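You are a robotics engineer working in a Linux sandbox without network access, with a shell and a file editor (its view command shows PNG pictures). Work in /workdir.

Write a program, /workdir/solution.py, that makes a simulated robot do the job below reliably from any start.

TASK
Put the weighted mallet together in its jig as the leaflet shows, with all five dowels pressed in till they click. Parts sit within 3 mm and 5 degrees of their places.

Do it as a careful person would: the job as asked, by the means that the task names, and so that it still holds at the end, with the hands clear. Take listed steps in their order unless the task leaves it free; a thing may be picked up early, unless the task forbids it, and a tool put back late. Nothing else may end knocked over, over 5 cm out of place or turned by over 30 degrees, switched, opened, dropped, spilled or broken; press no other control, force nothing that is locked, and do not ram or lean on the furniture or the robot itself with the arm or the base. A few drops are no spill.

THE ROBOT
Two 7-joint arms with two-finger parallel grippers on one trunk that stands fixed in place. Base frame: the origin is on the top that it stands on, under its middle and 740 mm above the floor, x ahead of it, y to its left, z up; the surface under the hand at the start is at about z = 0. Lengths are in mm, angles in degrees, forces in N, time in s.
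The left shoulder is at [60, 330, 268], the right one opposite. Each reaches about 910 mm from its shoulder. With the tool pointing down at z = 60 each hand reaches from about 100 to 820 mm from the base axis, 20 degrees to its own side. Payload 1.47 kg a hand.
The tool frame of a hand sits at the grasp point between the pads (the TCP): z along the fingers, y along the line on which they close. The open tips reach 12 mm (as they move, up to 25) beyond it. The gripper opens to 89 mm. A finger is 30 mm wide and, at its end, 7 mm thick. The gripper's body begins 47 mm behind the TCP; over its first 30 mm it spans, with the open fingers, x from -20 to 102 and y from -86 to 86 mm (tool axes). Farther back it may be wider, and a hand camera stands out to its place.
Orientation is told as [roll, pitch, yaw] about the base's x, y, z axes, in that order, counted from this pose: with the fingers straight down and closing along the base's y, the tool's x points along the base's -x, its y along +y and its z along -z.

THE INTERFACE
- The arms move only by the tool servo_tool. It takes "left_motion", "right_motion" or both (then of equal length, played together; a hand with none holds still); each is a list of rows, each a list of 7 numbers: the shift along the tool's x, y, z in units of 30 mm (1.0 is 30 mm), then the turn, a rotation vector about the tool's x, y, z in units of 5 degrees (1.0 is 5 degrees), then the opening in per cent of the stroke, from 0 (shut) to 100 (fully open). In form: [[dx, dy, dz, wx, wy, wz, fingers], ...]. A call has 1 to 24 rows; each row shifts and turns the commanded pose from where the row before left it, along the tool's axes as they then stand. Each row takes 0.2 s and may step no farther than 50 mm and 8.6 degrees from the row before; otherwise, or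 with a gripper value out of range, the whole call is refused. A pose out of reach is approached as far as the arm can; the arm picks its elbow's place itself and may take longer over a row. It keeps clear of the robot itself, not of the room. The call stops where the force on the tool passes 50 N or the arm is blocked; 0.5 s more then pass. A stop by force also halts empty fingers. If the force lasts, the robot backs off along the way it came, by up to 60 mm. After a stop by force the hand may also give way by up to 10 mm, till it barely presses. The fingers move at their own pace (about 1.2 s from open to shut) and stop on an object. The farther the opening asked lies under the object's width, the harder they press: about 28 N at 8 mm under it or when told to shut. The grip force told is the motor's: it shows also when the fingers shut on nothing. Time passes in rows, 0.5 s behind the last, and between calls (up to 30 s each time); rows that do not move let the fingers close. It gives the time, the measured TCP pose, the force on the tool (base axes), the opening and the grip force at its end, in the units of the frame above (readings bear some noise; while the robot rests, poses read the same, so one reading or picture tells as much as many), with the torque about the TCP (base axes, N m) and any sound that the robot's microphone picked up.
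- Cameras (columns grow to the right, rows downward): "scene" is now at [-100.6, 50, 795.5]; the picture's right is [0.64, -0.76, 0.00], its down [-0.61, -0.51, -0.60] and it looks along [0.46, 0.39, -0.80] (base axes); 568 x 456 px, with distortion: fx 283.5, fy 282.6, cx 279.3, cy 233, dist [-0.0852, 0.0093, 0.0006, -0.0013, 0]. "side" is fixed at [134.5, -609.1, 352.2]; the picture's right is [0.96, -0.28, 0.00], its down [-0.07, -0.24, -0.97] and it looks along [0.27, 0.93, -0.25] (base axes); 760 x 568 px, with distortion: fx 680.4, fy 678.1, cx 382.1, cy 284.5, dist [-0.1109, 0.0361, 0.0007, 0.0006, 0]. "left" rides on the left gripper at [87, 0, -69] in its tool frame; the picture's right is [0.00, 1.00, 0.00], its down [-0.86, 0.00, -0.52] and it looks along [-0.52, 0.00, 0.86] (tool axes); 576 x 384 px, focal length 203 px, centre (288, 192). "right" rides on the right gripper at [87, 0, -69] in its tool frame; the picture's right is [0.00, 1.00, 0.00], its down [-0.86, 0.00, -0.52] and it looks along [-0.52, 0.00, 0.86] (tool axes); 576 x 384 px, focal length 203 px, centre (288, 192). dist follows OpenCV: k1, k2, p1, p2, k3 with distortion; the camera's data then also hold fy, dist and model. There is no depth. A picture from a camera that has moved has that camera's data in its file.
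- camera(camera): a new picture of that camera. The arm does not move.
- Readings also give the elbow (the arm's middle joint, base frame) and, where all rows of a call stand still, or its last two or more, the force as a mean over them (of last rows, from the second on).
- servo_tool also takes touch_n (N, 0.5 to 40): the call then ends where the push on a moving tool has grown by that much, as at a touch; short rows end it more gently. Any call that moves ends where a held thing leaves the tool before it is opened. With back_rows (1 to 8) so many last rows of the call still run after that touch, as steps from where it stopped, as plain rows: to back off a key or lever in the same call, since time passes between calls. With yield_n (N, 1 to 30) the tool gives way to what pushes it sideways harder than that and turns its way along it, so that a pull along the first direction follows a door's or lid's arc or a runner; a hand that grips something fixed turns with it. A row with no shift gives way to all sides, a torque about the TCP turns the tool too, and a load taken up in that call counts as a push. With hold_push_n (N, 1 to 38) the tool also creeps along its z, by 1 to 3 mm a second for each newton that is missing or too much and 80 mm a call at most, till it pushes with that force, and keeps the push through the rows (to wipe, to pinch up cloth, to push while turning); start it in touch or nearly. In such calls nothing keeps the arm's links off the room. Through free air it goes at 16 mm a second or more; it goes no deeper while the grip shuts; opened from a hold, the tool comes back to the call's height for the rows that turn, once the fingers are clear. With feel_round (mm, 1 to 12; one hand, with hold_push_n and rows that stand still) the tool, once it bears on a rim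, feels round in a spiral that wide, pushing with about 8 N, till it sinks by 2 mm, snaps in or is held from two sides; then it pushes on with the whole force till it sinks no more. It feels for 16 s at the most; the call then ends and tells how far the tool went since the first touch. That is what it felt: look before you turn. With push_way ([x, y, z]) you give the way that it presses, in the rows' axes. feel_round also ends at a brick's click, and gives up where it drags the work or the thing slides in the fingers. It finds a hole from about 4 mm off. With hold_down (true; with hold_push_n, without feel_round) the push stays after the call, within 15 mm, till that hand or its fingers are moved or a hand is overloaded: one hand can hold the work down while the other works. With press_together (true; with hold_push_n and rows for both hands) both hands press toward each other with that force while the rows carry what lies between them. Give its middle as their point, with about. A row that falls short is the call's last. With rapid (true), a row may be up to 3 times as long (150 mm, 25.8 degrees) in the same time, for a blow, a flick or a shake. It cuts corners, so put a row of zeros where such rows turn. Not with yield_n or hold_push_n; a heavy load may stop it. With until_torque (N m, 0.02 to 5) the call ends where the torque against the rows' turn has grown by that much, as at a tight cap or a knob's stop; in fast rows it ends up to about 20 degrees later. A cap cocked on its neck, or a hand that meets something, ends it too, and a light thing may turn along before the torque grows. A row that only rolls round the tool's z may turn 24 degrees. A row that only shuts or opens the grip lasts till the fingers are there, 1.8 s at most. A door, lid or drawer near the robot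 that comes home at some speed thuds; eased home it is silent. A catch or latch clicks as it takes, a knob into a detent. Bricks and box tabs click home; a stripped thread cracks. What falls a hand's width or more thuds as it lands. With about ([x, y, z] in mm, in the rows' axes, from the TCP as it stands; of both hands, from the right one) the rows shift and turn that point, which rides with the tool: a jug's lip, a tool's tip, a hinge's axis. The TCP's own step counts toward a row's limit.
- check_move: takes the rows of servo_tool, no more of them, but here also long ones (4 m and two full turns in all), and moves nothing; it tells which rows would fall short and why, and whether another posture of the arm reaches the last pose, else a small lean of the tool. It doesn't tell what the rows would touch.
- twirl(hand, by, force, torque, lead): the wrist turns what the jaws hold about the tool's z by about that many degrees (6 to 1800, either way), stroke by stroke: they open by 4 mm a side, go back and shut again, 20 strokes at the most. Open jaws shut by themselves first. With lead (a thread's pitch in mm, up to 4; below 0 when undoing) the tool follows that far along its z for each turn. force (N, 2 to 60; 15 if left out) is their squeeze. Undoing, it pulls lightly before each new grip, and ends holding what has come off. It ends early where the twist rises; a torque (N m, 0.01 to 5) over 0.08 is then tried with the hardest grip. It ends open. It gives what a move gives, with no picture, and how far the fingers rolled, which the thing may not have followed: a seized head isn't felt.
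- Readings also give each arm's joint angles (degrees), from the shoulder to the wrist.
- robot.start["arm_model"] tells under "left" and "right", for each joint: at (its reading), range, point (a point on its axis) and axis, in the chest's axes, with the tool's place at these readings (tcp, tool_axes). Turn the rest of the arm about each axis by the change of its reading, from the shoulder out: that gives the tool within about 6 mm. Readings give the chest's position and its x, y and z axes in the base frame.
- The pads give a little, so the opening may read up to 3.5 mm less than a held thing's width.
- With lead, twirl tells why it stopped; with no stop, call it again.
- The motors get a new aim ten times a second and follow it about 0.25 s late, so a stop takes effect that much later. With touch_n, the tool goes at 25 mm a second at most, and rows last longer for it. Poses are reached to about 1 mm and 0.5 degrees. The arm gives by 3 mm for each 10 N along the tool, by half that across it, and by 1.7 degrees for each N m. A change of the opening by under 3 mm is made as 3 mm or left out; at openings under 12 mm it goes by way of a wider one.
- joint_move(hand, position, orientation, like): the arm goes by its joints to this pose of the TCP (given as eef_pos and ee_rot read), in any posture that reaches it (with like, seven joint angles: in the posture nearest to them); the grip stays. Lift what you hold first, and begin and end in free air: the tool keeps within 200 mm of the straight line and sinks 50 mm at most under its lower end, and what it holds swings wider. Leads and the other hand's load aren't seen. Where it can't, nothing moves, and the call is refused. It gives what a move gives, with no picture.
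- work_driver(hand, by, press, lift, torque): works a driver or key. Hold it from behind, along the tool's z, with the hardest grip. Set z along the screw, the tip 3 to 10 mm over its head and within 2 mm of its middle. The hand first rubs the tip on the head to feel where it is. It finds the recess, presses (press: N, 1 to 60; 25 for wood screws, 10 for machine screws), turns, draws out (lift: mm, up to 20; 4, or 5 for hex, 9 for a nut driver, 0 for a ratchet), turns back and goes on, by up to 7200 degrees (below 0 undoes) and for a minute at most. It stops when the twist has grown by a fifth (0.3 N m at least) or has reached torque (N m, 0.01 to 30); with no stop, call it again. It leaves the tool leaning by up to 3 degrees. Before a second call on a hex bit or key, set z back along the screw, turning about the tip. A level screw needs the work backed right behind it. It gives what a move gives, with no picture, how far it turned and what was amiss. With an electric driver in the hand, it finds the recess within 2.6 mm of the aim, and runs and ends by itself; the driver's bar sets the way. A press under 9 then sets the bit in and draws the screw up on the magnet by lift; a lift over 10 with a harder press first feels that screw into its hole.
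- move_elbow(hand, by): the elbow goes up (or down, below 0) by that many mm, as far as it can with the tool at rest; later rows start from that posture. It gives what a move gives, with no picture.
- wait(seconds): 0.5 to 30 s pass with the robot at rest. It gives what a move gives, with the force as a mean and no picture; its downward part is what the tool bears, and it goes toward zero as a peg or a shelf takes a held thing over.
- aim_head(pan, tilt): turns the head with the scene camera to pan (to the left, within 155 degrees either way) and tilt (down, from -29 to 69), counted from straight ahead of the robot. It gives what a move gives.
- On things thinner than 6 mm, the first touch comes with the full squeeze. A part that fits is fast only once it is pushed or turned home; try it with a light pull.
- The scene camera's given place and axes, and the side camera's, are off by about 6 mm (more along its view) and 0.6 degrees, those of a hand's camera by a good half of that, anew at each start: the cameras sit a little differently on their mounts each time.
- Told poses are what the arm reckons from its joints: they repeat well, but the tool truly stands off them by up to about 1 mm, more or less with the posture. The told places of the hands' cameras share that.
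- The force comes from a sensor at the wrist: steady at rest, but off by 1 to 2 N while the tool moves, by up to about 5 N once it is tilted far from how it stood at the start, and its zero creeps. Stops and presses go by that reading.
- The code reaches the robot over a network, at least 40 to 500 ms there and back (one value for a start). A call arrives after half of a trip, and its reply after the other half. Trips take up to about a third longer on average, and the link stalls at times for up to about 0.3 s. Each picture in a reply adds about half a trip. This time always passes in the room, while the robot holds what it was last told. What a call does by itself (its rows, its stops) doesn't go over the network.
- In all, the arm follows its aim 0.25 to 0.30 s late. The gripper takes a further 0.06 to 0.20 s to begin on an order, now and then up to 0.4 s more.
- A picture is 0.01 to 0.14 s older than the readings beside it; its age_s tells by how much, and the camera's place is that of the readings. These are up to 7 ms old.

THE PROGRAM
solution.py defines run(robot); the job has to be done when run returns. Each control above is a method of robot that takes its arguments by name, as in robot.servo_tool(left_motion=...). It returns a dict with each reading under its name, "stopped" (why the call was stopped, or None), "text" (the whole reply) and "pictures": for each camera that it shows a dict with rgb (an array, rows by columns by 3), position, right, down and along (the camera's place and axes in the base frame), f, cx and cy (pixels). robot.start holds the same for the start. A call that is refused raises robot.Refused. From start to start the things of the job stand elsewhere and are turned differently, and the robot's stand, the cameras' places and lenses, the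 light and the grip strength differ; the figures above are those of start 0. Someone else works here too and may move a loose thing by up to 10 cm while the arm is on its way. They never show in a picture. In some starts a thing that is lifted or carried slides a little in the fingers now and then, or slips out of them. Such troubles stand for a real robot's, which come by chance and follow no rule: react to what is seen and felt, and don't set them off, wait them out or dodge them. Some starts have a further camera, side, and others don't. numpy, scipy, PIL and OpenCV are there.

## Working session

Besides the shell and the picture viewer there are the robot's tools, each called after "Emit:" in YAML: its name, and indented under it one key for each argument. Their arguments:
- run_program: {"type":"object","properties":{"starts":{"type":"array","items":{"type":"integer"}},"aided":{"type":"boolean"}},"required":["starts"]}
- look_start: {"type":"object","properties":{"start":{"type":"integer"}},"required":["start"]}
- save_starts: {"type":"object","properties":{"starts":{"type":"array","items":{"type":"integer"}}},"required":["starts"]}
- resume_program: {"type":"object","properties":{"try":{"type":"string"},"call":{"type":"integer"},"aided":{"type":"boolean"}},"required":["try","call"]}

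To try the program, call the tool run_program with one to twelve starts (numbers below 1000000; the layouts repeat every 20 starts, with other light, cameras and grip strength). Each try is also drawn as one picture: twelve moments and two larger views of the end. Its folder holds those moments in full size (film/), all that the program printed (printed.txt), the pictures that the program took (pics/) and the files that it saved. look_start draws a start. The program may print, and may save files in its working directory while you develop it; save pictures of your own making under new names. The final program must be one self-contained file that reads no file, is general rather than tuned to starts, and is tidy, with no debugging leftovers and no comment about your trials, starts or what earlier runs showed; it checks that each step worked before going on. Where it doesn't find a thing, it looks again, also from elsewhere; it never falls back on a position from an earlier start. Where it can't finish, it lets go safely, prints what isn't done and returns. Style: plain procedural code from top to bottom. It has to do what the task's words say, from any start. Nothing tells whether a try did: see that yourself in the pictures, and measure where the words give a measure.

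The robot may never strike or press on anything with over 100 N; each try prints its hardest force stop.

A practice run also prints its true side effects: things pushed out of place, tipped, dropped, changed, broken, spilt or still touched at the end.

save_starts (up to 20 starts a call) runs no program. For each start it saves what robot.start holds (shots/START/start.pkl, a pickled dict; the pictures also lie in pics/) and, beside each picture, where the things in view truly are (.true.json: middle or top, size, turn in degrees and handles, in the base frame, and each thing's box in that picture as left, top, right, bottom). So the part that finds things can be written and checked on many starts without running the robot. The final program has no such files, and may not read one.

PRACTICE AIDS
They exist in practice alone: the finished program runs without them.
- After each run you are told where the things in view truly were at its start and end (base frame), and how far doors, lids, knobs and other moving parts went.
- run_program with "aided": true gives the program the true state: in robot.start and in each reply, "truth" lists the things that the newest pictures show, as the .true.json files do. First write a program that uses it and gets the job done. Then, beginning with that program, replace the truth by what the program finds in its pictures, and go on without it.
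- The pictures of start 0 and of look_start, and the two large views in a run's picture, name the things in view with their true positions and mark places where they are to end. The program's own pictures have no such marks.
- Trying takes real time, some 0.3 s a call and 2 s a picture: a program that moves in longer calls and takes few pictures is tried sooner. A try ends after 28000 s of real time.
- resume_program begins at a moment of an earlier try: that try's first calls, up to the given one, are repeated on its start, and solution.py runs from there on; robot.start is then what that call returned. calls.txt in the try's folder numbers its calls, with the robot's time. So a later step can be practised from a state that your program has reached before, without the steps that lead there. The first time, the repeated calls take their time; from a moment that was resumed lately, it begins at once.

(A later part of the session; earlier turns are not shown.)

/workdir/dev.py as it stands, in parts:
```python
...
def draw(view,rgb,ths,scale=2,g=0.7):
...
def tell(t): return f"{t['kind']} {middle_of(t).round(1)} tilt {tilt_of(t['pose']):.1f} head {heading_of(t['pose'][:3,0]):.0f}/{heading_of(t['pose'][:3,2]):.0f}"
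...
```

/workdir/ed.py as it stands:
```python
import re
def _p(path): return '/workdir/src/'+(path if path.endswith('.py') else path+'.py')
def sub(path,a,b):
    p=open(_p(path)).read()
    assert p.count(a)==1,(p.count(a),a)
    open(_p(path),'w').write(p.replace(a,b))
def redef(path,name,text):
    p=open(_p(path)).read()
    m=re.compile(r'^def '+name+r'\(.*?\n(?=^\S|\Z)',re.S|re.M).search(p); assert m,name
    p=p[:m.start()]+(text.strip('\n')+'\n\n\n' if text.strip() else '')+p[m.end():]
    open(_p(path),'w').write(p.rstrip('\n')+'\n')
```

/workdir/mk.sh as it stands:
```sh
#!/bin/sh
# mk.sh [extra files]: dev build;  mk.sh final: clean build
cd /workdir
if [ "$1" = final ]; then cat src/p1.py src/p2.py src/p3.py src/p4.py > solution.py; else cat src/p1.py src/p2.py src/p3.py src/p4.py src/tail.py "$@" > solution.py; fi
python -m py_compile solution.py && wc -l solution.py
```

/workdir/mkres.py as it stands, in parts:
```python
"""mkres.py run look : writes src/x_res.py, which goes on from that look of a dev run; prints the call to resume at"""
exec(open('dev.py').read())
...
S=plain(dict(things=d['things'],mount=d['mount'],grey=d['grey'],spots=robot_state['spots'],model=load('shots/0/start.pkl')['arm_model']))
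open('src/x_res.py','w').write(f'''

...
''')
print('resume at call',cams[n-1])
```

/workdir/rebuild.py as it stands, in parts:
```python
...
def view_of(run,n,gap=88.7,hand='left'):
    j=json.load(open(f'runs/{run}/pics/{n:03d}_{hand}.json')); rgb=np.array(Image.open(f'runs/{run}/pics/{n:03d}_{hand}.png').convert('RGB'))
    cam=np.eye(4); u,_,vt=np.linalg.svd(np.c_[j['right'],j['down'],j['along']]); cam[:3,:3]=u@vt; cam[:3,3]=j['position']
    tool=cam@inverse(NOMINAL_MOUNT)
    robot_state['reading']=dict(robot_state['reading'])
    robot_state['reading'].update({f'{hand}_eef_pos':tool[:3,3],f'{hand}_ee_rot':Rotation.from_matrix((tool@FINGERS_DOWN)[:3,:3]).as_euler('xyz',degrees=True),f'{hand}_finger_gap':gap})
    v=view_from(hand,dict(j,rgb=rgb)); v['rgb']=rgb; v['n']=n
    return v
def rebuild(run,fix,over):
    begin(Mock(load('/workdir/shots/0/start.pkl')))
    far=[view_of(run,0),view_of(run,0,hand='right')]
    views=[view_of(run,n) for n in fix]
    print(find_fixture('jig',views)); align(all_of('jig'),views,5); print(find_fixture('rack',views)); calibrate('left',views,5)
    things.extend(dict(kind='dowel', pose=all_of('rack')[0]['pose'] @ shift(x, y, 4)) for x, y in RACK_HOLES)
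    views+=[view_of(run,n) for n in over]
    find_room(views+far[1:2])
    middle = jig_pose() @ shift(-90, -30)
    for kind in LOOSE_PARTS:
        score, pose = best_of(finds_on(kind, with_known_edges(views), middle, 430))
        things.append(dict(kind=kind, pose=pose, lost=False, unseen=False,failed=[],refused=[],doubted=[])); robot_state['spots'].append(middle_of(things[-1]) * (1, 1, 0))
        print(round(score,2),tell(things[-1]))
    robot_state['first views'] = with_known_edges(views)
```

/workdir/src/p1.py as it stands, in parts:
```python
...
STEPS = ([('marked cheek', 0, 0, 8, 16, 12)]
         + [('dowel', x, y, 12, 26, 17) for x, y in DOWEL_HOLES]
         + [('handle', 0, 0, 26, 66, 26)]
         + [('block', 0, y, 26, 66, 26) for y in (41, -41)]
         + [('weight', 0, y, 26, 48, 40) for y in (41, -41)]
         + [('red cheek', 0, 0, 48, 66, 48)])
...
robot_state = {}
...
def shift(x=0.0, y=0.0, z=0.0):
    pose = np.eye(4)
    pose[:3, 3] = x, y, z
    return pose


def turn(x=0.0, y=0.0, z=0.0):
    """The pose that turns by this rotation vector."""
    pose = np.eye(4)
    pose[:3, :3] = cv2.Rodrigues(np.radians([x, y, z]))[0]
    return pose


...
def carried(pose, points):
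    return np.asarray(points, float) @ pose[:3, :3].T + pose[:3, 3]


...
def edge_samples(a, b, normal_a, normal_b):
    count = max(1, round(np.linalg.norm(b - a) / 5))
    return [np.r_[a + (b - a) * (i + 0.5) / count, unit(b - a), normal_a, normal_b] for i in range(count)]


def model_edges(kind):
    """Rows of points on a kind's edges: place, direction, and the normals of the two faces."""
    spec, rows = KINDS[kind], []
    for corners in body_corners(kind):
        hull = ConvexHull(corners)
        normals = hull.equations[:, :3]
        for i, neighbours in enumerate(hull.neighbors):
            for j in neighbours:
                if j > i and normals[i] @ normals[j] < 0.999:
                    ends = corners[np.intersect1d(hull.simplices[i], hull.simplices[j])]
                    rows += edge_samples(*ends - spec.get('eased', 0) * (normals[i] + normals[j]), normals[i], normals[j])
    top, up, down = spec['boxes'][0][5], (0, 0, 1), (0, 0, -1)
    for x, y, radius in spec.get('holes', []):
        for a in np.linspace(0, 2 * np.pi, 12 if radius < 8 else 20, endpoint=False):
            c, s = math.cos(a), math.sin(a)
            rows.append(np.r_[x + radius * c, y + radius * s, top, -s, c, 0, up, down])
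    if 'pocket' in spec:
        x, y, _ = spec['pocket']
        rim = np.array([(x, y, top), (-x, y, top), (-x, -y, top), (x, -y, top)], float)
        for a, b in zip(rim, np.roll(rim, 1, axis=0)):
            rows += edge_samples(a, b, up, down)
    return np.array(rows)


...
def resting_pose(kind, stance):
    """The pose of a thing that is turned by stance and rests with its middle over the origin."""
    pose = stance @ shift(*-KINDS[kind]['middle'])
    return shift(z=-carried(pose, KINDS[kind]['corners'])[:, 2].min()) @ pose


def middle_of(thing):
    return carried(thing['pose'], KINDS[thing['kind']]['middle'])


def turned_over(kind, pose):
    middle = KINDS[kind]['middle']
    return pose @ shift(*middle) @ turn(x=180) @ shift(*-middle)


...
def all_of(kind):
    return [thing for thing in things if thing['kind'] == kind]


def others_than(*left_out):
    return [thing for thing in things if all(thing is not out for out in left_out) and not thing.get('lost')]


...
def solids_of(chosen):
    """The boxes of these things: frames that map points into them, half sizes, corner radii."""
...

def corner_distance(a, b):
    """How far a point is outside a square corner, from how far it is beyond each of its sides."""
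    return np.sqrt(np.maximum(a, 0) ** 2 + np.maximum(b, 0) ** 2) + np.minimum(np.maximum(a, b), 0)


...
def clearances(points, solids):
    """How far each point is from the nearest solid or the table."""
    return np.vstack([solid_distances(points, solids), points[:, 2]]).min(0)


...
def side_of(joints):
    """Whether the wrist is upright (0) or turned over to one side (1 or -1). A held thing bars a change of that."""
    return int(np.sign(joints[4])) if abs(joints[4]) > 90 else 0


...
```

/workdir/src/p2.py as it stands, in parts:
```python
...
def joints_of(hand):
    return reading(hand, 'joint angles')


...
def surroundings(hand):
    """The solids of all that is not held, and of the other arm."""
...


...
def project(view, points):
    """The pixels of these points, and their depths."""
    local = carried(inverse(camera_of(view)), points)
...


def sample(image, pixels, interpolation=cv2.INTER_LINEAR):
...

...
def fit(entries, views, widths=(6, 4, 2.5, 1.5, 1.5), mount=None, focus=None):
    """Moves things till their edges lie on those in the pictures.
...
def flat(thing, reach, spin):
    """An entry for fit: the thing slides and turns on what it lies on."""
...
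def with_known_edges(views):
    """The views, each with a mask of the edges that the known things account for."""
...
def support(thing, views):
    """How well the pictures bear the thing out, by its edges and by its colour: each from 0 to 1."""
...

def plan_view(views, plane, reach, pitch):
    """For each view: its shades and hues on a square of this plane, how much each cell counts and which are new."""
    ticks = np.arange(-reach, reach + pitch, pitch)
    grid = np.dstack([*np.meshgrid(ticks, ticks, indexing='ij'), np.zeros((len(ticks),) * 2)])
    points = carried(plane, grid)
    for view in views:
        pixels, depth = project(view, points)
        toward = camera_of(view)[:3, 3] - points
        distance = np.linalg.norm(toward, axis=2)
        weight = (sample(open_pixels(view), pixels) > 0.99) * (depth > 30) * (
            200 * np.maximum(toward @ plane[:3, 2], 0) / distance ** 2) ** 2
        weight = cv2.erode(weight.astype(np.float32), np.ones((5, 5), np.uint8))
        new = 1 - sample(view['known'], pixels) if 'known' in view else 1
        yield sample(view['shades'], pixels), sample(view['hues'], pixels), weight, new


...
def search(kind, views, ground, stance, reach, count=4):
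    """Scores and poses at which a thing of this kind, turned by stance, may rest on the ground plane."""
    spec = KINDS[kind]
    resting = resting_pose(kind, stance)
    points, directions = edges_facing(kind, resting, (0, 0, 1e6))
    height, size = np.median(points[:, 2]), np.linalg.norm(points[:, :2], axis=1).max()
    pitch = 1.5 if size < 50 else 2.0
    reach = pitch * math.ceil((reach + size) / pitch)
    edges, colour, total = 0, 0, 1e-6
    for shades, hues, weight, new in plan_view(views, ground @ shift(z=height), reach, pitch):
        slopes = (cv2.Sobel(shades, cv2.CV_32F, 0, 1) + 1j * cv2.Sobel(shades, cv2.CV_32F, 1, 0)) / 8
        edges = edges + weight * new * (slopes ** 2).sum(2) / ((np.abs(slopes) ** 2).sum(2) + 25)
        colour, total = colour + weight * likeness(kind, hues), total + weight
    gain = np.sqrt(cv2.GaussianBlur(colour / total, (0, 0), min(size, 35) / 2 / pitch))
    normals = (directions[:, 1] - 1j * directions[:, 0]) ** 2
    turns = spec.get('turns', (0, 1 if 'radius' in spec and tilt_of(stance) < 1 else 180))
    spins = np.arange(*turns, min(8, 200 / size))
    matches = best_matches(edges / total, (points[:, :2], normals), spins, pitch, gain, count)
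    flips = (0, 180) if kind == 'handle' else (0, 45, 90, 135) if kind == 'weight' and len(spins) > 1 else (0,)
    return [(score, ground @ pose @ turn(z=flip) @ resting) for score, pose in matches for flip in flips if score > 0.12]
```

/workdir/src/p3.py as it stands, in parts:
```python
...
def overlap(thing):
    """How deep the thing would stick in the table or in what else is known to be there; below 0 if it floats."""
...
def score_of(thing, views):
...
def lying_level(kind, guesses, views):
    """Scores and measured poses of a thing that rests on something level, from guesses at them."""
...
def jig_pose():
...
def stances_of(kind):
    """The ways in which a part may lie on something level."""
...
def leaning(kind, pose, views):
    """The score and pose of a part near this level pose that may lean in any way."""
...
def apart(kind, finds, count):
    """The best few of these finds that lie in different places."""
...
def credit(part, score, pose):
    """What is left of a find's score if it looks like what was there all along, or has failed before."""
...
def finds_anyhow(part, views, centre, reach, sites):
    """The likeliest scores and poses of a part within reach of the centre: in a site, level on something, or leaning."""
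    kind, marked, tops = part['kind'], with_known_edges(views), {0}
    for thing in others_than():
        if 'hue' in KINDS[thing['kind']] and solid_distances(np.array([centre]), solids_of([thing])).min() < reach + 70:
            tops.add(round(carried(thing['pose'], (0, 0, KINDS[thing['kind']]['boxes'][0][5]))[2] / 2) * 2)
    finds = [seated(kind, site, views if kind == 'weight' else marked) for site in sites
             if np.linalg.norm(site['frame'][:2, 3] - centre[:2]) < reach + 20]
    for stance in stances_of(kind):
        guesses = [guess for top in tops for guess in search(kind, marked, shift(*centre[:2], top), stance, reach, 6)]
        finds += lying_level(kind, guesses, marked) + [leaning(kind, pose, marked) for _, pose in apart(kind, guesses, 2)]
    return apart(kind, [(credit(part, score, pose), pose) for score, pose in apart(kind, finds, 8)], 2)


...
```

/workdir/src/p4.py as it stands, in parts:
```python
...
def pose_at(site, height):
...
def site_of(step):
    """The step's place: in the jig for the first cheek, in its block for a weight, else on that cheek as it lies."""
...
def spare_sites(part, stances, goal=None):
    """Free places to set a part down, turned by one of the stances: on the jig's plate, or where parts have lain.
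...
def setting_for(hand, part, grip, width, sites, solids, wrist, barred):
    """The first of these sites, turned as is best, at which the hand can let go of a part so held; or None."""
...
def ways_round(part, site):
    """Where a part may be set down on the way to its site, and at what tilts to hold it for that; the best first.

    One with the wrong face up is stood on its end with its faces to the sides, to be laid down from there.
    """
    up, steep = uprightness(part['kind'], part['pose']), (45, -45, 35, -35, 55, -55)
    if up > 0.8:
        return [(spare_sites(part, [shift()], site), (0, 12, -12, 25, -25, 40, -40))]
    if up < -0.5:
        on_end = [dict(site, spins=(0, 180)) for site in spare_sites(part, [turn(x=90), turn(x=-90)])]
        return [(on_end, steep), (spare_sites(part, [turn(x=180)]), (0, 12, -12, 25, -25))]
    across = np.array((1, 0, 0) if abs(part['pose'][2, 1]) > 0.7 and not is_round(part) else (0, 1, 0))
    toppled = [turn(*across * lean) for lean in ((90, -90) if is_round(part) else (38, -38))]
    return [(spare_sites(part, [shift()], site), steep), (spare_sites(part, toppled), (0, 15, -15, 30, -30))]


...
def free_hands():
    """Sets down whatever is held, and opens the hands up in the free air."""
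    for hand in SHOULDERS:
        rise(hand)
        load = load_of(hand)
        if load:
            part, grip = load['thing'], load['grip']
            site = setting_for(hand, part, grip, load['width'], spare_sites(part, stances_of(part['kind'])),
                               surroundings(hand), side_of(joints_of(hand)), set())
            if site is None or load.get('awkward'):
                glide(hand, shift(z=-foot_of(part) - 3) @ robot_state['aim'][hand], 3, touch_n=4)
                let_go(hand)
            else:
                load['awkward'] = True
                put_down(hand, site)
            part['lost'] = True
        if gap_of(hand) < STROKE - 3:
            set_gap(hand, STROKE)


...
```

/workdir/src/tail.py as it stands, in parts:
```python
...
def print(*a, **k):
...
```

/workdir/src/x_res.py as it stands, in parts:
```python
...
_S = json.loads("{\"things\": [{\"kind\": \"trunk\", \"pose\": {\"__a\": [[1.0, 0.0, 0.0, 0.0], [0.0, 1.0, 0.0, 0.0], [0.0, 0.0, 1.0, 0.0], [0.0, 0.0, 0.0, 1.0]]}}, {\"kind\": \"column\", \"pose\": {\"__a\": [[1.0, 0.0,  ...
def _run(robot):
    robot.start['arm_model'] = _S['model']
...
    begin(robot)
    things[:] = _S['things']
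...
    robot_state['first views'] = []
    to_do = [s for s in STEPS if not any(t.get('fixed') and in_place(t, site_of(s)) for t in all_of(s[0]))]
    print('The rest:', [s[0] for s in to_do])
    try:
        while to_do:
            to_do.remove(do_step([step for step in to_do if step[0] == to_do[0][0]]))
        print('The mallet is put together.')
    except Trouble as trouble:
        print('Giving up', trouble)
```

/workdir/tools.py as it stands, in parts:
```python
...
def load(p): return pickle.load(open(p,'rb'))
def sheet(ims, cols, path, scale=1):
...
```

```bash
cd /workdir && python - <<'E'
from ed import *
sub('p4',"[dict(site, spins=(0, 180)) for site in spare_sites(part, [turn(x=90), turn(x=-90)])]","[dict(spare, spins=(0, 180)) for spare in spare_sites(part, [turn(x=90), turn(x=-90)])]")
sub('p4',"""            site = setting_for(hand, part, grip, load['width'], spare_sites(part, stances_of(part['kind'])),
                               surroundings(hand), side_of(joints_of(hand)), set())
""","""            stances = [stance @ turn(y=over) for over in (0, 180) for stance in stances_of(part['kind'])]
            site = setting_for(hand, part, grip, load['width'], spare_sites(part, stances), surroundings(hand),
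                               side_of(joints_of(hand)), set())
""")
E
cat > mkres2.py <<'E'
def write_resume():
    def plain(o):
        if isinstance(o,np.ndarray): return {'__a':o.tolist()}
        if isinstance(o,dict): return {k:plain(x) for k,x in o.items()}
        if isinstance(o,(list,tuple)): return [plain(x) for x in o]
        if isinstance(o,np.generic): return o.item()
        return o
    S=plain(dict(things=things,mount=robot_state['mount'],grey=robot_state['grey'],spots=robot_state['spots'],model=load('shots/0/start.pkl')['arm_model']))
    t=open('mkres.py').read(); t=t[t.index("open('src/x_res.py'"):t.index("print('resume at call'")]
    exec(t,dict(globals(),S=S))
E
cat > h4.py <<'E'
exec(open('rebuild.py').read()); exec(open('mkres2.py').read())
rebuild('043_start3013',[11,15,19],[24,28,34,38])
part=all_of('marked cheek')[0]; part.update(lost=True,pose=shift(400,290,60))
write_resume()
E
python h4.py | tail -1; cat src/x_res.py | cut -c1-150 | head -12; ./mk.sh src/x_res.py; sed -n 52,63p runs/043_start3013/calls.txt
```

```text
1.0 weight [ 164.5 -255.4   10.5] tilt 0.0 head -0/0


# ======== dev only: resume
import json
def _hook(o): return np.array(o['__a']) if '__a' in o else o
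_S = json.loads("{\"things\": [{\"kind\": \"trunk\", \"pose\": {\"__a\": [[1.0, 0.0, 0.0, 0.0], [0.0, 1.0, 0.0, 0.0], [0.0, 0.0, 1.0, 0.0], [0.0, 0.0,
def _run(robot):
    robot.start['arm_model'] = _S['model']
    robot.start.update({k: v for k, v in robot.wait(seconds=0.5).items() if k != 'pictures'})
    begin(robot)
    things[:] = _S['things']
    robot_state.update(mount=_S['mount'], grey={h: g.astype(np.float32) for h, g in _S['grey'].items()}, spots=_S['spots'], calibrated={'left'})
1934 solution.py
52 129.8 s camera
53 131.8 s servo_tool
54 132.8 s servo_tool
55 135.8 s servo_tool
56 137.8 s servo_tool
57 139.5 s servo_tool
58 143.9 s joint_move
59 145.3 s servo_tool
60 148.5 s joint_move
61 151.1 s joint_move
62 152.2 s wait
63 152.3 s camera
```

Emit:
resume_program:
  try: "043_start3013"
  call: 63

```text
start 3013: the program ran to its end; ended at 1266 s after 646 calls; force stops 0; side effects: none; picture: runs/044_start3013/film.png
truly, at the start (base frame, mm): marked cheek middle [248.0, 364.0, 9.0], turned -82.0 degrees; mallet handle middle [306.0, 241.0, 11.0], turned -89.0 degrees; red cheek middle [463.0, 385.0, 9.0], turned -163.0 degrees; core block middle [132.0, -4.0, 11.0], turned -144.0 degrees; brass weight middle [512.0, -186.0, 11.0], turned 65.0 degrees; core block middle [417.0, -209.0, 11.0], turned 116.0 degrees; brass weight middle [166.0, -256.0, 11.0], turned 8.0 degrees; dowel middle [258.0, -38.0, 31.0], turned -90.0 degrees; dowel middle [294.0, -82.0, 31.0], turned -90.0 degrees; dowel middle [330.0, -38.0, 31.0], turned -90.0 degrees; dowel middle [366.0, -82.0, 31.0], turned -90.0 degrees; dowel middle [402.0, -38.0, 31.0], turned -90.0 degrees; leaflet middle [615.0, 81.0, 133.0], turned -90.0 degrees;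 vice screw middle [326.0, -301.0, 18.0], turned -89.0 degrees; vice screw middle [326.0, -371.0, 18.0], turned -91.0 degrees
truly, at the end (base frame, mm): marked cheek middle [414.0, 100.0, 17.0], turned 90.0 degrees; mallet handle middle [320.0, 100.0, 37.0], turned -90.0 degrees; red cheek middle [414.0, 100.0, 57.0], turned -90.0 degrees; core block middle [415.0, 141.0, 37.0], turned -91.0 degrees; brass weight middle [415.0, 59.0, 37.0], turned 63.0 degrees; core block middle [415.0, 59.0, 37.0], turned -90.0 degrees; brass weight middle [414.0, 141.0, 37.0], turned -123.0 degrees; dowel middle [395.0, 141.0, 39.0], turned -90.0 degrees; dowel middle [395.0, 59.0, 39.0], turned -89.0 degrees; dowel middle [414.0, 100.0, 39.0], turned -56.0 degrees; dowel middle [434.0, 141.0, 38.0], turned -81.0 degrees; dowel middle [434.0, 59.0, 39.0], turned -78.0 degrees; leaflet middle [616.0, 81.0, 133.0], turned -91.0 degrees; vice screw middle [326.0, -436.0, 18.0], turned -88.0 degrees; vice screw middle [326.0, -371.0, 18.0], turned -91.0 degrees; vice screw middle [326.0, -301.0, 18.0], turned -89.0 degrees
The rest: ['marked cheek', 'dowel', 'dowel', 'dowel', 'dowel', 'dowel', 'handle', 'block', 'block', 'weight', 'weight', 'red cheek']
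Trying again, as the marked cheek slipped out of the fingers.
Trying again, as the marked cheek slipped out of the fingers.
Trying again, as the marked cheek slipped out of the fingers.
Trying again, as the weight slipped out of the fingers.
The mallet is put together.
END [1266s] real 705 looks 91
```

```bash
cd /workdir && awk '/STEP \(.dowel/{exit} {print}' runs/044_start3013/log.txt | cut -c1-200
```

```text
The rest: ['marked cheek', 'dowel', 'dowel', 'dowel', 'dowel', 'dowel', 'handle', 'block', 'block', 'weight', 'weight', 'red cheek']
STEP ('marked cheek', 0, 0) [154s] real 40
  seek marked cheek [400.0, 290.0, 69.0] yaw 0.0 tilt 0.0 [154s]
    look 1 look_at [156s]
    look 2 look_at [160s]
    look 3 look_at [164s]
  anyhow 150 0.52 (3 views) marked cheek [432.6, 304.0, 9.0] yaw 76.9 tilt 0.0
  anyhow 150 0.36 (3 views) marked cheek [414.0, 308.3, 9.0] yaw 76.9 tilt 0.0
    look 4 look_at [176s]
    look 5 look_at [180s]
    look 6 look_at [184s]
  anyhow 24 0.49 (3 views) marked cheek [432.8, 303.7, 9.0] yaw 76.9 tilt 0.0
  anyhow 24 0.14 (3 views) marked cheek [456.0, 287.9, 29.0] yaw 78.8 tilt 90.0
  seek found marked cheek [432.8, 303.7, 9.0] yaw 76.9 tilt 180.0
    jm left [488.0, 162.0, 204.0] like [-4.0, -17.0, 23.0, 150.0, 101.0, 25.0, -127.0] got [-4.0, -17.0, 23.0, 150.0, 101.0, 25.0, -127.0] 
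    jm left [429.0, 305.0, 104.0] like [6.0, -14.0, 0.0, 159.0, 153.0, 11.0, -158.0] got [2.0, -14.0, 4.0, 159.0, 152.0, 12.0, -156.0] 
    look 7 line_up_over [198s]
  confirm True [0.51, 0.51] marked cheek [432.3, 303.6, 9.0] yaw 76.9 tilt 180.0
  pick left spare [304.0, 154.0, 16.0] head -13 tilt 45 w 58.0+8 tcp [0.0, -4.3, -18.6]
    jm left [477.0, 178.0, 223.0] like [15.0, -11.0, 17.0, 135.0, 143.0, -17.0, -61.0] got [15.0, -11.0, 18.0, 135.0, 142.0, -17.0, -60.0] 
    jm left [433.0, 32.0, 350.0] like [27.0, -6.0, 29.0, 111.0, 139.0, -43.0, 29.0] got [27.0, -6.0, 29.0, 111.0, 139.0, -42.0, 29.0] 
    jm left [383.0, 80.0, 211.0] like [42.0, 15.0, 14.0, 106.0, 148.0, -63.0, 93.0] got [40.0, 16.0, 17.0, 106.0, 148.0, -63.0, 94.0] 
    jm left [304.0, 126.0, 151.0] like [58.0, 36.0, 0.0, 100.0, 158.0, -84.0, 158.0] got [57.0, 36.0, 0.0, 100.0, 157.0, -84.0, 158.0] 
    servo [303.4, 126.5, 86.3] aim [303.7, 126.3, 82.3] F [-0.5, -0.1, -0.3] gap 58.0  stopped in row 12 (left hand): the force on the tool changed by as muc
  planning took 5
    jm left [422.0, 122.0, 177.0] like [44.0, 22.0, 8.0, 106.0, 142.0, -63.0, 141.0] got [44.0, 22.0, 8.0, 106.0, 142.0, -63.0, 142.0] 
    jm left [514.0, 115.0, 219.0] like [31.0, 9.0, 14.0, 117.0, 126.0, -36.0, 126.0] got [31.0, 9.0, 13.0, 117.0, 127.0, -36.0, 126.0] 
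    jm left [545.0, 93.0, 280.0] like [18.0, -5.0, 20.0, 128.0, 111.0, -9.0, 110.0] got [27.0, -4.0, 10.0, 128.0, 111.0, -10.0, 109.0] 
    jm left [521.0, 104.0, 309.0] like [12.0, -18.0, 14.0, 139.0, 94.0, 20.0, 93.0] got [12.0, -18.0, 13.0, 139.0, 94.0, 20.0, 93.0] 
    jm left [434.0, 123.0, 278.0] like [-4.0, -31.0, 17.0, 151.0, 77.0, 49.0, 76.0] got [-4.0, -31.0, 17.0, 151.0, 78.0, 49.0, 76.0] 
    jm left [304.0, 163.0, 209.0] like [-20.0, -44.0, 20.0, 163.0, 61.0, 78.0, 60.0] got [-18.0, -44.0, 19.0, 163.0, 60.0, 77.0, 61.0] 
    look 8 line_up_over [245s]
  confirm True [0.81, 0.81] marked cheek [303.1, 152.2, 81.0] yaw 0.1 tilt 90.0
  pick left spare [304.0, 100.0, 16.0] head 90 tilt 45 w 58.0+12 tcp [0.0, -62.6, 18.6]
Trying again, as the marked cheek slipped out of the fingers.
  seek marked cheek [303.3, 153.7, 147.0] yaw -0.1 tilt 90.0 [260s]
    look 9 look_at [264s]
    look 10 look_at [267s]
    look 11 look_at [271s]
  anyhow 150 0.65 (3 views) marked cheek [180.5, 119.0, 33.3] yaw 104.1 tilt 21.3
  anyhow 150 0.15 (3 views) marked cheek [196.4, 129.7, 35.7] yaw 105.0 tilt 25.0
    look 12 look_at [293s]
    look 13 look_at [297s]
    look 14 look_at [302s]
  anyhow 24 0.71 (3 views) marked cheek [180.3, 118.4, 32.8] yaw 103.9 tilt 21.7
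  anyhow 24 0.11 (3 views) marked cheek [209.6, 146.1, 45.0] yaw 104.9 tilt 90.0
  seek found marked cheek [180.3, 118.4, 32.8] yaw 103.9 tilt 21.7
    jm left [285.0, -38.0, 113.0] like [51.0, -4.0, 4.0, 150.0, 80.0, 23.0, -46.0] got [46.0, -4.0, 9.0, 150.0, 80.0, 24.0, -47.0] 
    jm left [303.0, 6.0, 122.0] like [75.0, -5.0, -8.0, 147.0, 120.0, -10.0, -59.0] got [68.0, -6.0, 0.0, 149.0, 113.0, -9.0, -51.0] 
    jm left [174.0, 117.0, 117.0] like [105.0, -6.0, -25.0, 145.0, 159.0, -43.0, -71.0] got [100.0, -6.0, -21.0, 145.0, 159.0, -43.0, -71.0] 
    look 15 line_up_over [321s]
  confirm True [0.86, 0.86, 0.0] marked cheek [179.0, 118.6, 32.8] yaw 103.9 tilt 21.7
  pick left final head 14 tilt 12 w 58.0+12 tcp [0.0, -1.1, 29.4]
Trying again, as the marked cheek slipped out of the fingers.
  seek marked cheek [180.1, 117.9, 98.1] yaw 103.9 tilt 21.9 [332s]
    jm left [288.0, -14.0, 146.0] like [83.0, -7.0, -10.0, 145.0, 121.0, -15.0, -22.0] got [82.0, -7.0, -10.0, 145.0, 121.0, -15.0, -23.0] 
    jm left [271.0, -95.0, 174.0] like [67.0, -8.0, -1.0, 146.0, 81.0, 14.0, 28.0] got [70.0, -8.0, -4.0, 146.0, 81.0, 13.0, 28.0] 
    look 16 look_at [344s]
    look 17 look_at [348s]
    look 18 look_at [352s]
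  anyhow 150 0.71 (3 views) marked cheek [175.7, 118.1, 32.0] yaw 105.0 tilt 20.7
  anyhow 150 0.06 (3 views) marked cheek [240.0, 135.4, 45.0] yaw 13.4 tilt 90.0
    look 19 look_at [368s]
    look 20 look_at [373s]
    look 21 look_at [377s]
  anyhow 24 0.71 (3 views) marked cheek [175.7, 118.1, 31.8] yaw 105.1 tilt 20.6
  anyhow 24 0.11 (3 views) marked cheek [204.5, 145.9, 45.0] yaw 106.1 tilt 90.0
  seek found marked cheek [175.7, 118.1, 31.8] yaw 105.1 tilt 20.6
    jm left [275.0, -36.0, 144.0] like [78.0, -6.0, -3.0, 147.0, 109.0, -11.0, -52.0] got [79.0, -6.0, -3.0, 148.0, 106.0, -11.0, -48.0] 
    jm left [170.0, 117.0, 116.0] like [104.0, -6.0, -25.0, 145.0, 161.0, -43.0, -71.0] got [102.0, -6.0, -22.0, 145.0, 160.0, -43.0, -71.0] 
    look 22 line_up_over [394s]
  confirm True [0.84, 0.84, 0.0] marked cheek [174.5, 118.2, 31.8] yaw 105.1 tilt 20.6
  pick left final head 15 tilt 11 w 58.0+12 tcp [0.0, -1.1, 29.4]
    jm left [244.0, 93.0, 131.0] like [65.0, 4.0, 0.0, 131.0, 163.0, -46.0, -65.0] got [62.0, 4.0, 3.0, 132.0, 163.0, -46.0, -65.0] 
Trying again, as the marked cheek slipped out of the fingers.
  seek marked cheek [322.2, 88.9, 91.3] yaw 152.8 tilt 14.7 [409s]
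    jm left [491.0, 36.0, 188.0] like [34.0, 5.0, 15.0, 129.0, 110.0, -15.0, 0.0] got [38.0, 5.0, 10.0, 128.0, 111.0, -15.0, -1.0] 
    jm left [426.0, -41.0, 216.0] like [38.0, -5.0, 7.0, 138.0, 55.0, 17.0, 56.0] got [32.0, -5.0, 13.0, 138.0, 57.0, 17.0, 55.0] 
    look 23 look_at [417s]
    look 24 look_at [420s]
    look 25 look_at [424s]
  anyhow 150 0.82 (3 views) marked cheek [320.9, 94.1, 25.0] yaw 170.9 tilt 0.0
  anyhow 150 0.34 (3 views) marked cheek [317.8, 74.7, 25.0] yaw 170.8 tilt 0.0
    look 26 look_at [437s]
    look 27 look_at [441s]
    look 28 look_at [444s]
  anyhow 24 0.82 (3 views) marked cheek [321.2, 94.0, 25.0] yaw 170.9 tilt 0.0
  anyhow 24 0.34 (3 views) marked cheek [324.3, 113.4, 25.0] yaw 171.0 tilt 0.0
  seek found marked cheek [321.2, 94.0, 25.0] yaw 170.9 tilt 0.0
    look 29 line_up_over [459s]
  confirm True [0.87, 0.87, 0.0] marked cheek [320.6, 93.5, 25.0] yaw 171.0 tilt 0.0
  pick left final head 81 tilt 0 w 58.0+12 tcp [0.0, 0.0, 27.1]
    look 30 aim_at [471s]
  grip 0.77 d [0.3, 0.1, 0.6] rot [0.0, -0.1, 0.1] reg [-0.6, -0.5, -0.5] marked cheek [413.2, 99.8, 89.9] yaw 179.7 tilt 0.1
    look 31 aim_at [476s]
  grip 0.69 d [0.1, -0.0, -0.2] rot [0.1, 0.1, -0.0] reg [-0.5, -0.2, -0.3] marked cheek [413.2, 99.6, 32.2] yaw 179.7 tilt 0.2
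    servo [414.6, 99.5, 44.2] aim [414.5, 99.4, 39.4] F [-0.7, -0.1, -0.8] gap 58.0  stopped in row 6 (left hand): the force on the tool changed by as much
    servo [413.9, 99.3, 37.0] aim [414.5, 99.4, 44.2] F [-1.1, -0.2, 0.8] gap 58.0  FEEL stopped in row 3 (left hand): it sank and bears again, or is held from
  lowered True height 1.5 (release 4, entry 8)
    look 32 inspect [492s]
  inspect 0.2 [0.81, 0.81, 0.8] off [-0.4, -0.1, 0.2] marked cheek [413.2, 99.5, 17.2] yaw -0.3 tilt 0.1
```

View /workdir/runs/044_start3013/film.png

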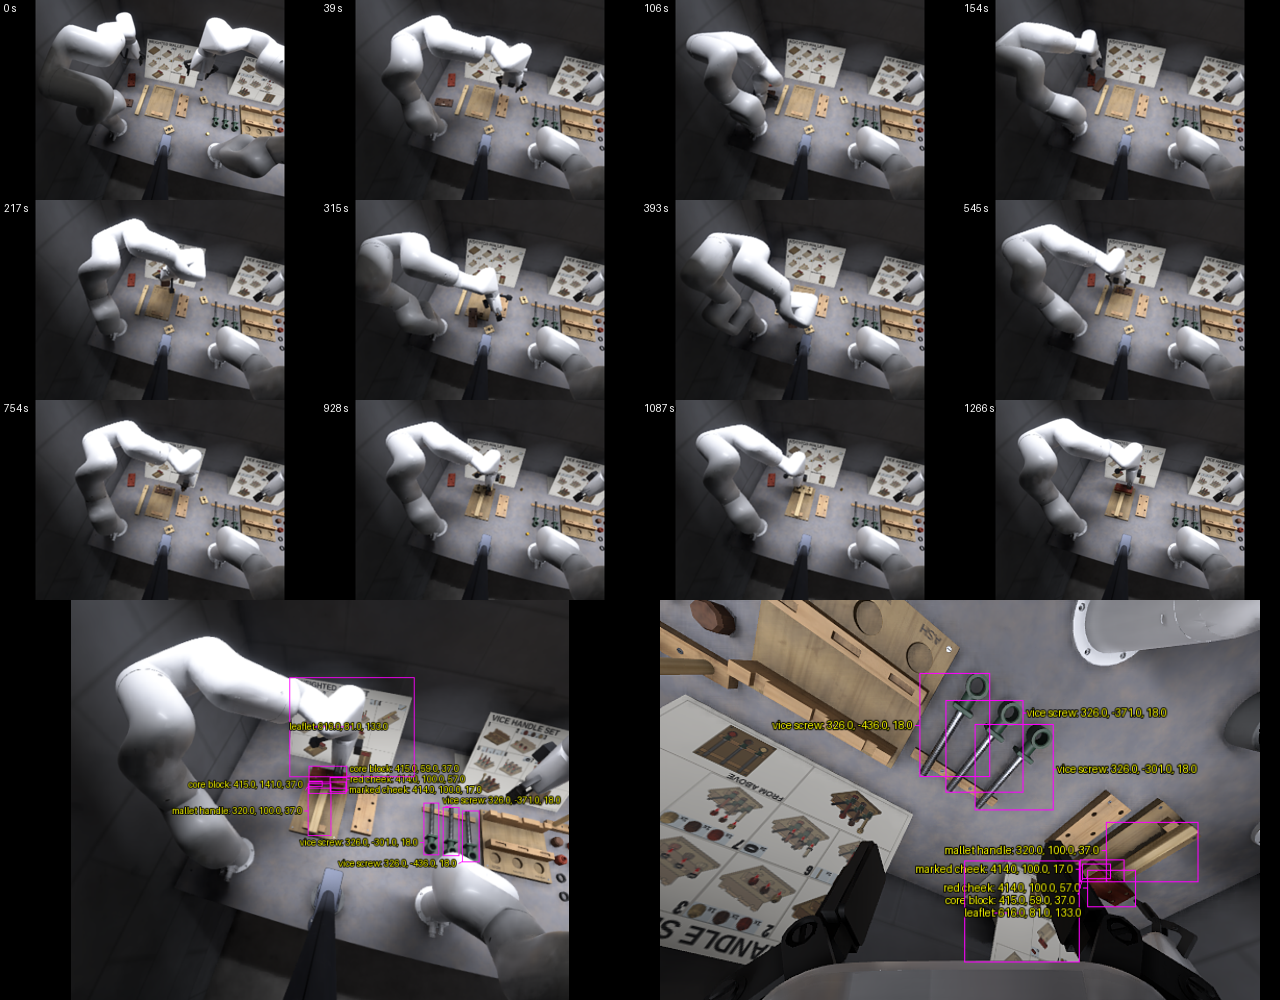

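```bash
cd /workdir && python - <<'E'
from ed import *
sub('p1',"    top, up, down = spec['boxes'][0][5], (0, 0, 1), (0, 0, -1)\n","    top, up, hollow = spec['boxes'][0][5], (0, 0, 1), (0, 0, 0)\n")
sub('p1',"-s, c, 0, up, down])","-s, c, 0, up, hollow])")
sub('p1',"edge_samples(a, b, up, down)","edge_samples(a, b, up, hollow)")
E
cat > h5.py <<'E'
exec(open('rebuild.py').read())
run='043_start3013'
rebuild(run,[11,15,19],[24,28,34,38])
mc=all_of('marked cheek')[0]; mc.update(pose=turned_over('marked cheek',jig_pose()@shift(z=8)),fixed=True)
vs=[view_of(run,n) for n in (202,205,208)]
fit([flat(mc,1,1)],vs); print(tell(mc),score_of(mc,vs))
part=all_of('dowel')[0]; part.update(lost=True,doubted=[],failed=[],refused=[])
for ns in ((202,205,208),(213,216),(222,225,230)):
  vs=[view_of(run,n) for n in ns]
  for s,p in finds_anyhow(part,vs,np.array([395,141,0.]),150 if ns[0]==202 else 24,[site_of(STEPS[1])]): print(ns,round(s,2),tell(dict(kind='dowel',pose=p)))
vs=[view_of(run,n) for n in (199,202,205,208,213,216,222,225)]
sheet([draw(v,v['rgb'],others_than(),2)[160:560,376:776] for v in vs],4,'v/b.png')
E
python h5.py | tail -8
```

```text
1.08 weight [ 511.2 -185.9   10.5] tilt 0.0 head -0/0
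1.0 weight [ 164.5 -255.4   10.5] tilt 0.0 head -0/0
marked cheek [414.2  98.9  17. ] tilt 180.0 head -0/-90 0.7689838038962779
(202, 205, 208) 0.14 dowel [545.7 165.5  63. ] tilt 90.0 head 76/76
(202, 205, 208) 0.13 dowel [535.4 190.7  58.2] tilt 89.3 head 42/129
(213, 216) -0.0 dowel [394.8 139.9  39. ] tilt 0.0 head -0/0
(222, 225, 230) 0.34 dowel [383.5 140.9  31. ] tilt 64.3 head 7/4
(222, 225, 230) 0.1 dowel [407.2 141.5  66.9] tilt 22.3 head 1/-6
```

View /workdir/v/b.png

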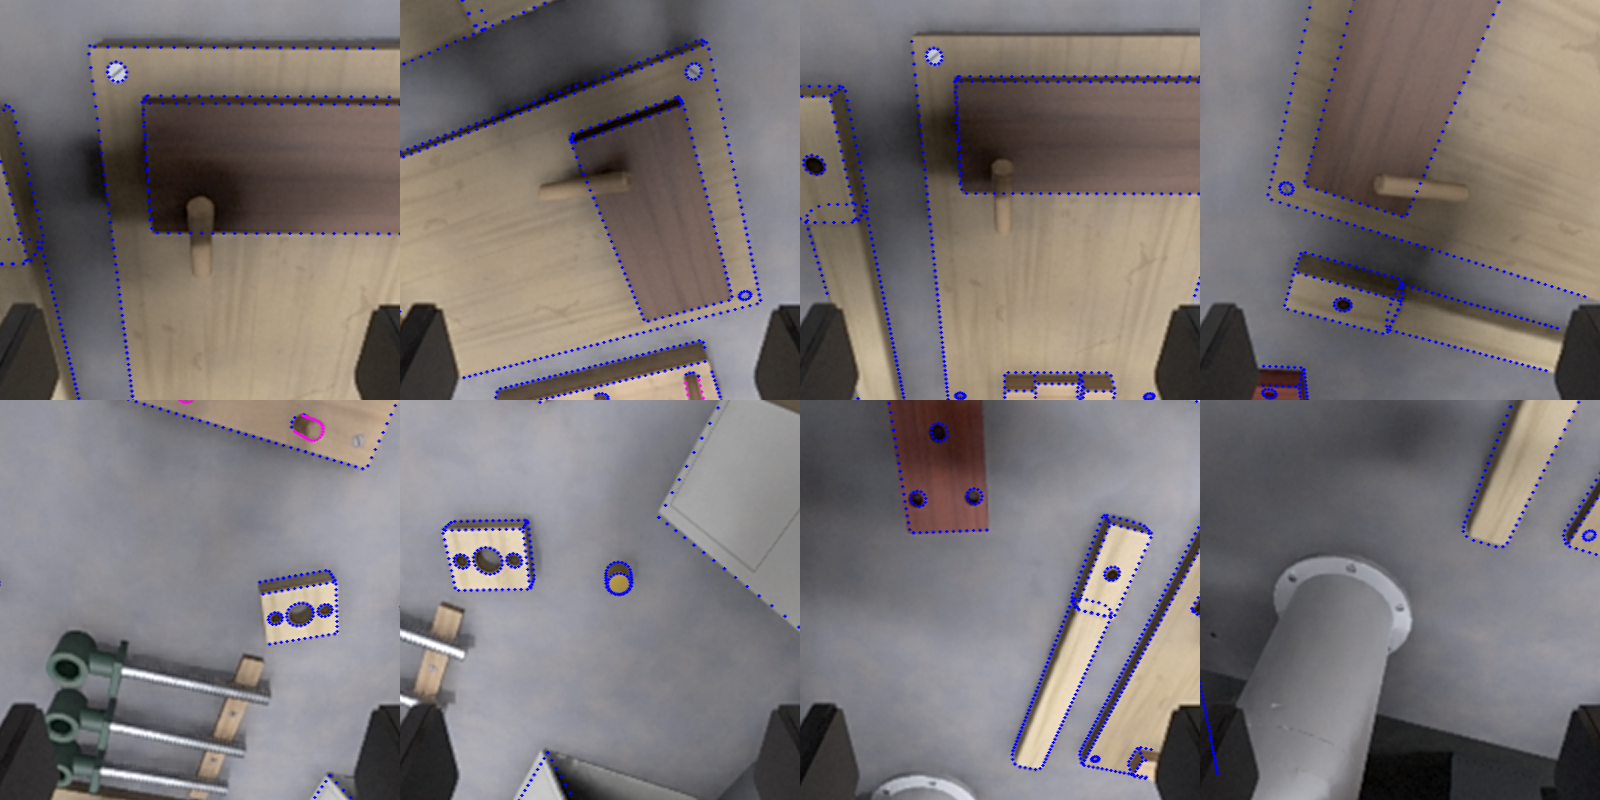

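```bash
cd /workdir && cat > h6.py <<'E'
exec(open('rebuild.py').read())
import io,contextlib
run='043_start3013'
with contextlib.redirect_stdout(io.StringIO()): rebuild(run,[11,15,19],[24,28,34,38])
mc=all_of('marked cheek')[0]; mc.update(pose=turned_over('marked cheek',jig_pose()@shift(z=8)),fixed=True)
vs=[view_of(run,n) for n in (202,205,208)]
fit([flat(mc,1,1)],vs)
part=all_of('dowel')[0]; part.update(lost=True,doubted=[],failed=[],refused=[])
marked=with_known_edges(vs)
gs=[g for top in (0,16,18,20,22,26) for g in search('dowel',marked,shift(395,141,top),turn(y=90),150,6)]
for s,p in apart('dowel',gs,8):
    l=leaning('dowel',p,marked); t=dict(kind='dowel',pose=l[1])
    print(round(s,2),tell(dict(kind='dowel',pose=p)),'->',round(l[0],2),tell(t),np.round(support(t,marked),2),round(overlap(t),1))
E
python h6.py
```

```text
0.21 dowel [533.  208.5  31. ] tilt 90.0 head 66/66 -> 0.14 dowel [534.3 204.8  35.1] tilt 68.3 head 72/73 [0.27 0.37] 2.1
0.19 dowel [551.  208.5   5. ] tilt 90.0 head 66/66 -> -0.0 dowel [548.8 203.4  77.2] tilt 58.6 head 67/68 [0.18 0.23] -9.7
0.19 dowel [536. -12.  31.] tilt 90.0 head 132/132 -> 0.19 dowel [536.  -18.9  58.7] tilt 105.3 head -41/136 [0.41 0.31] 0.5
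0.17 dowel [548.  232.5   5. ] tilt 90.0 head 66/66 -> 0.02 dowel [543.  224.9  74.6] tilt 51.4 head 66/40 [0.27 0.21] -11.1
0.16 dowel [567.5 208.5  21. ] tilt 90.0 head 154/154 -> -0.06 dowel [567.5 211.7 101.5] tilt 111.8 head -25/149 [0.17 0.  ] 0.6
0.16 dowel [558.5 183.   25. ] tilt 90.0 head 125/125 -> -0.05 dowel [561.3 184.9  98.1] tilt 67.2 head 126/115 [0.4  0.01] 0.5
0.16 dowel [290.  -13.5  31. ] tilt 90.0 head 0/0 -> 0.07 dowel [284.  -21.4  13.1] tilt 80.6 head 2/3 [0.13 0.53] 3.4
0.15 dowel [275.  -22.5  31. ] tilt 90.0 head 0/0 -> 0.02 dowel [276.1 -16.8  30.3] tilt 81.5 head 5/-2 [0.12 0.52] -5.9
```

```bash
cd /workdir && cat >> h6.py <<'E'
print('true')
p=shift(384,141,26)@turn(z=4)@resting_pose('dowel',turn(y=90))
l=leaning('dowel',p,marked); t=dict(kind='dowel',pose=l[1]); print(round(l[0],2),tell(t),np.round(support(t,marked),2),np.round(support(t,vs),2),round(overlap(t),1),credit(part,*l))
for v in marked:
    print(np.round(support(t,[v]),2))
    for top in (16,26):
        gs=search('dowel',[v],shift(395,141,top),turn(y=90),150,30)
        print(v['n'],top,[(round(float(s),2),middle_of(dict(kind='dowel',pose=p))[:2].round().astype(int).tolist()) for s,p in gs if p[0,3]<510][:5])
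for top in (16,22,26):
    print(top,[(round(float(s),2),middle_of(dict(kind='dowel',pose=p))[:2].round().astype(int).tolist()) for s,p in search('dowel',marked,shift(385,141,top),turn(y=90),10,30)][:3])
pts=carried(t['pose'],[(0,0,z) for z in range(5,54,8)])
for v in marked: print(sample(v['hues'],project(v,pts)[0][None])[0].round(2).tolist())
E
python h6.py | tail -n +9
```

```text
true
0.44 dowel [383.5 141.6  30.3] tilt 65.5 head -53/1 [0.5  0.88] [0.5  0.88] 1.3 0.4385295080210162
[0.46 0.86]
202 16 [(0.21, [383, 144]), (0.14, [240, 248])]
202 26 [(0.19, [383, 148]), (0.14, [242, 246]), (0.12, [308, 248])]
[0.43 0.89]
205 16 [(0.18, [376, 140]), (0.14, [400, -16]), (0.13, [456, 60]), (0.13, [352, 141]), (0.13, [456, 84])]
205 26 [(0.17, [380, 140]), (0.15, [456, 63]), (0.14, [402, -24]), (0.13, [358, 138])]
[0.6  0.89]
208 16 [(0.3, [380, 147]), (0.16, [266, -30]), (0.14, [226, 82])]
208 26 [(0.3, [382, 141]), (0.18, [275, -22]), (0.18, [290, -14]), (0.17, [226, 82])]
16 [(0.14, [382, 147])]
22 [(0.13, [380, 142])]
26 [(0.13, [382, 142])]
[[0.20000000298023224, 0.3199999928474426, 4.570000171661377], [0.20999999344348907, 0.3199999928474426, 4.510000228881836], [0.20999999344348907, 0.3199999928474426, 4.389999866485596], [0.20999999344348907, 0.33000001311302185, 4.119999885559082], [0.20999999344348907, 0.33000001311302185, 3.9600000381469727], [0.20999999344348907, 0.3199999928474426, 3.930000066757202], [0.23000000417232513, 0.3499999940395355, 3.890000104904175]]
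[[0.20000000298023224, 0.33000001311302185, 4.710000038146973], [0.20000000298023224, 0.3199999928474426, 4.670000076293945], [0.20000000298023224, 0.33000001311302185, 4.610000133514404], [0.20999999344348907, 0.3400000035762787, 4.25], [0.23000000417232513, 0.36000001430511475, 3.7100000381469727], [0.25999999046325684, 0.38999998569488525, 3.5], [0.23999999463558197, 0.3799999952316284, 3.819999933242798]]
[[0.20999999344348907, 0.3199999928474426, 4.389999866485596], [0.20000000298023224, 0.33000001311302185, 4.409999847412109], [0.20000000298023224, 0.3400000035762787, 4.400000095367432], [0.20999999344348907, 0.33000001311302185, 4.440000057220459], [0.20999999344348907, 0.3199999928474426, 4.46999979019165], [0.20000000298023224, 0.33000001311302185, 4.489999771118164], [0.20999999344348907, 0.3400000035762787, 4.079999923706055]]
```

```bash
cd /workdir && python - <<'E'
from ed import *
sub('p2',"""    gain = np.sqrt(cv2.GaussianBlur(colour / total, (0, 0), min(size, 35) / 2 / pitch))
""","""    cells = plane_cells(ground @ shift(z=height), reach, pitch)
    in_front = clearances(cells.reshape(-1, 3), backdrop()).reshape(cells.shape[:2]) > 0
    gain = np.sqrt(cv2.GaussianBlur(colour / total, (0, 0), min(size, 35) / 2 / pitch)) * in_front
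""")
sub('p2',"""    ticks = np.arange(-reach, reach + pitch, pitch)
    grid = np.dstack([*np.meshgrid(ticks, ticks, indexing='ij'), np.zeros((len(ticks),) * 2)])
    points = carried(plane, grid)
""","""    points = plane_cells(plane, reach, pitch)
""")
sub('p2',"""def plan_view(""",'''def plane_cells(plane, reach, pitch):
    ticks = np.arange(-reach, reach + pitch, pitch)
    return carried(plane, np.dstack([*np.meshgrid(ticks, ticks, indexing='ij'), np.zeros((len(ticks),) * 2)]))


def plan_view(''')
sub('p1',"""def corner_distance(""",'''def backdrop():
    """The solids of the wall and the leaflets."""
    return solids_of(all_of('wall') + all_of('leaflet'))


def corner_distance(''')
E
grep -n "backdrop" src/p*.py
```

```text
src/p1.py:269:def backdrop():
src/p2.py:119:def room_left(hand, joints, outline, solids, backdrop):
src/p2.py:124:    wide = min(clearances(points, backdrop).min(), (clearances(centres[4:], backdrop) - radii[4:]).min())
src/p2.py:131:    backdrop = solids_of(all_of('wall') + all_of('leaflet'))
src/p2.py:132:    ends = [(joints, room_left(hand, joints, outline, solids, backdrop) - 3) for joints in (start, goal)]
src/p2.py:136:        return (room_left(hand, joints, outline, solids, backdrop) >= np.min([TRAVEL_ROOM, *near_ends], axis=0)).all()
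src/p2.py:150:                and (room_left(hand, node, outline, solids, backdrop) >= np.add(TRAVEL_ROOM, 4)).all()):
src/p2.py:478:    in_front = clearances(cells.reshape(-1, 3), backdrop()).reshape(cells.shape[:2]) > 0
```

```bash
cd /workdir && python - <<'E'
from ed import *
sub('p1','''def backdrop():
    """The solids of the wall and the leaflets."""
''','''def backdrop_solids():
''')
sub('p2',"backdrop()).reshape","backdrop_solids()).reshape")
sub('p2',"    backdrop = solids_of(all_of('wall') + all_of('leaflet'))\n","    backdrop = backdrop_solids()\n")
sub('p3','''    """The likeliest scores and poses of a part within reach of the centre: in a site, level on something, or leaning."""
''','''    """The likeliest scores and poses of a part within reach of the centre: in a site, level on something, or leaning.

    The views of a leaning part agree at no level, so where they are few each is also searched by itself.
    """
''')
sub('p3','''        finds += lying_level(kind, guesses, marked) + [leaning(kind, pose, marked) for _, pose in apart(kind, guesses, 2)]
''','''        singly = [guess for view in (marked if len(marked) <= 3 else [])
                  for guess in search(kind, [view], shift(*centre[:2], np.median(list(tops))), stance, reach, 2)]
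        finds += lying_level(kind, guesses, marked)
        finds += [leaning(kind, pose, marked) for _, pose in apart(kind, guesses, 2) + apart(kind, singly, 2)]
''')
E
time python h5.py | tail -7
cat > h4.py <<'E'
exec(open('rebuild.py').read()); exec(open('mkres2.py').read())
run='043_start3013'
rebuild(run,[11,15,19],[24,28,34,38])
mc=all_of('marked cheek')[0]; mc.update(pose=jig_pose()@shift(z=8),fixed=True)
fit([flat(mc,1,1)],[view_of(run,n) for n in (202,205,208)])
part=all_of('dowel')[0]; part.update(lost=True,pose=pose_at(site_of(STEPS[1]),0))
write_resume()
open('src/x_res.py','a').write('''
for t in _S['things']:
    if t['kind']=='dowel' and not t.get('lost'): t['fixed']=True
def _stop(hand, site): raise SystemExit('holds it over its place')
lower_into = _stop
''')
E
python h4.py | tail -1;  ./mk.sh src/x_res.py
```

```text
1.0 weight [ 164.5 -255.4   10.5] tilt 0.0 head -0/0
marked cheek [414.2  98.9  17. ] tilt 180.0 head -0/-90 0.7689838038962779
(202, 205, 208) 0.43 dowel [383.5 141.7  30.3] tilt 65.6 head 8/1
(202, 205, 208) 0.21 dowel [532.1  12.7  63.2] tilt 79.2 head 133/129
(213, 216) -0.0 dowel [394.8 139.9  39. ] tilt 0.0 head -0/0
(222, 225, 230) 0.35 dowel [383.6 140.9  31.1] tilt 115.6 head -4/-176
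(222, 225, 230) 0.25 dowel [406.4 142.6  52.6] tilt 9.0 head -3/-13
1.0 weight [ 164.5 -255.4   10.5] tilt 0.0 head -0/0
1954 solution.py
real	0m35.672s
user	0m35.141s
sys	0m2.244s
```

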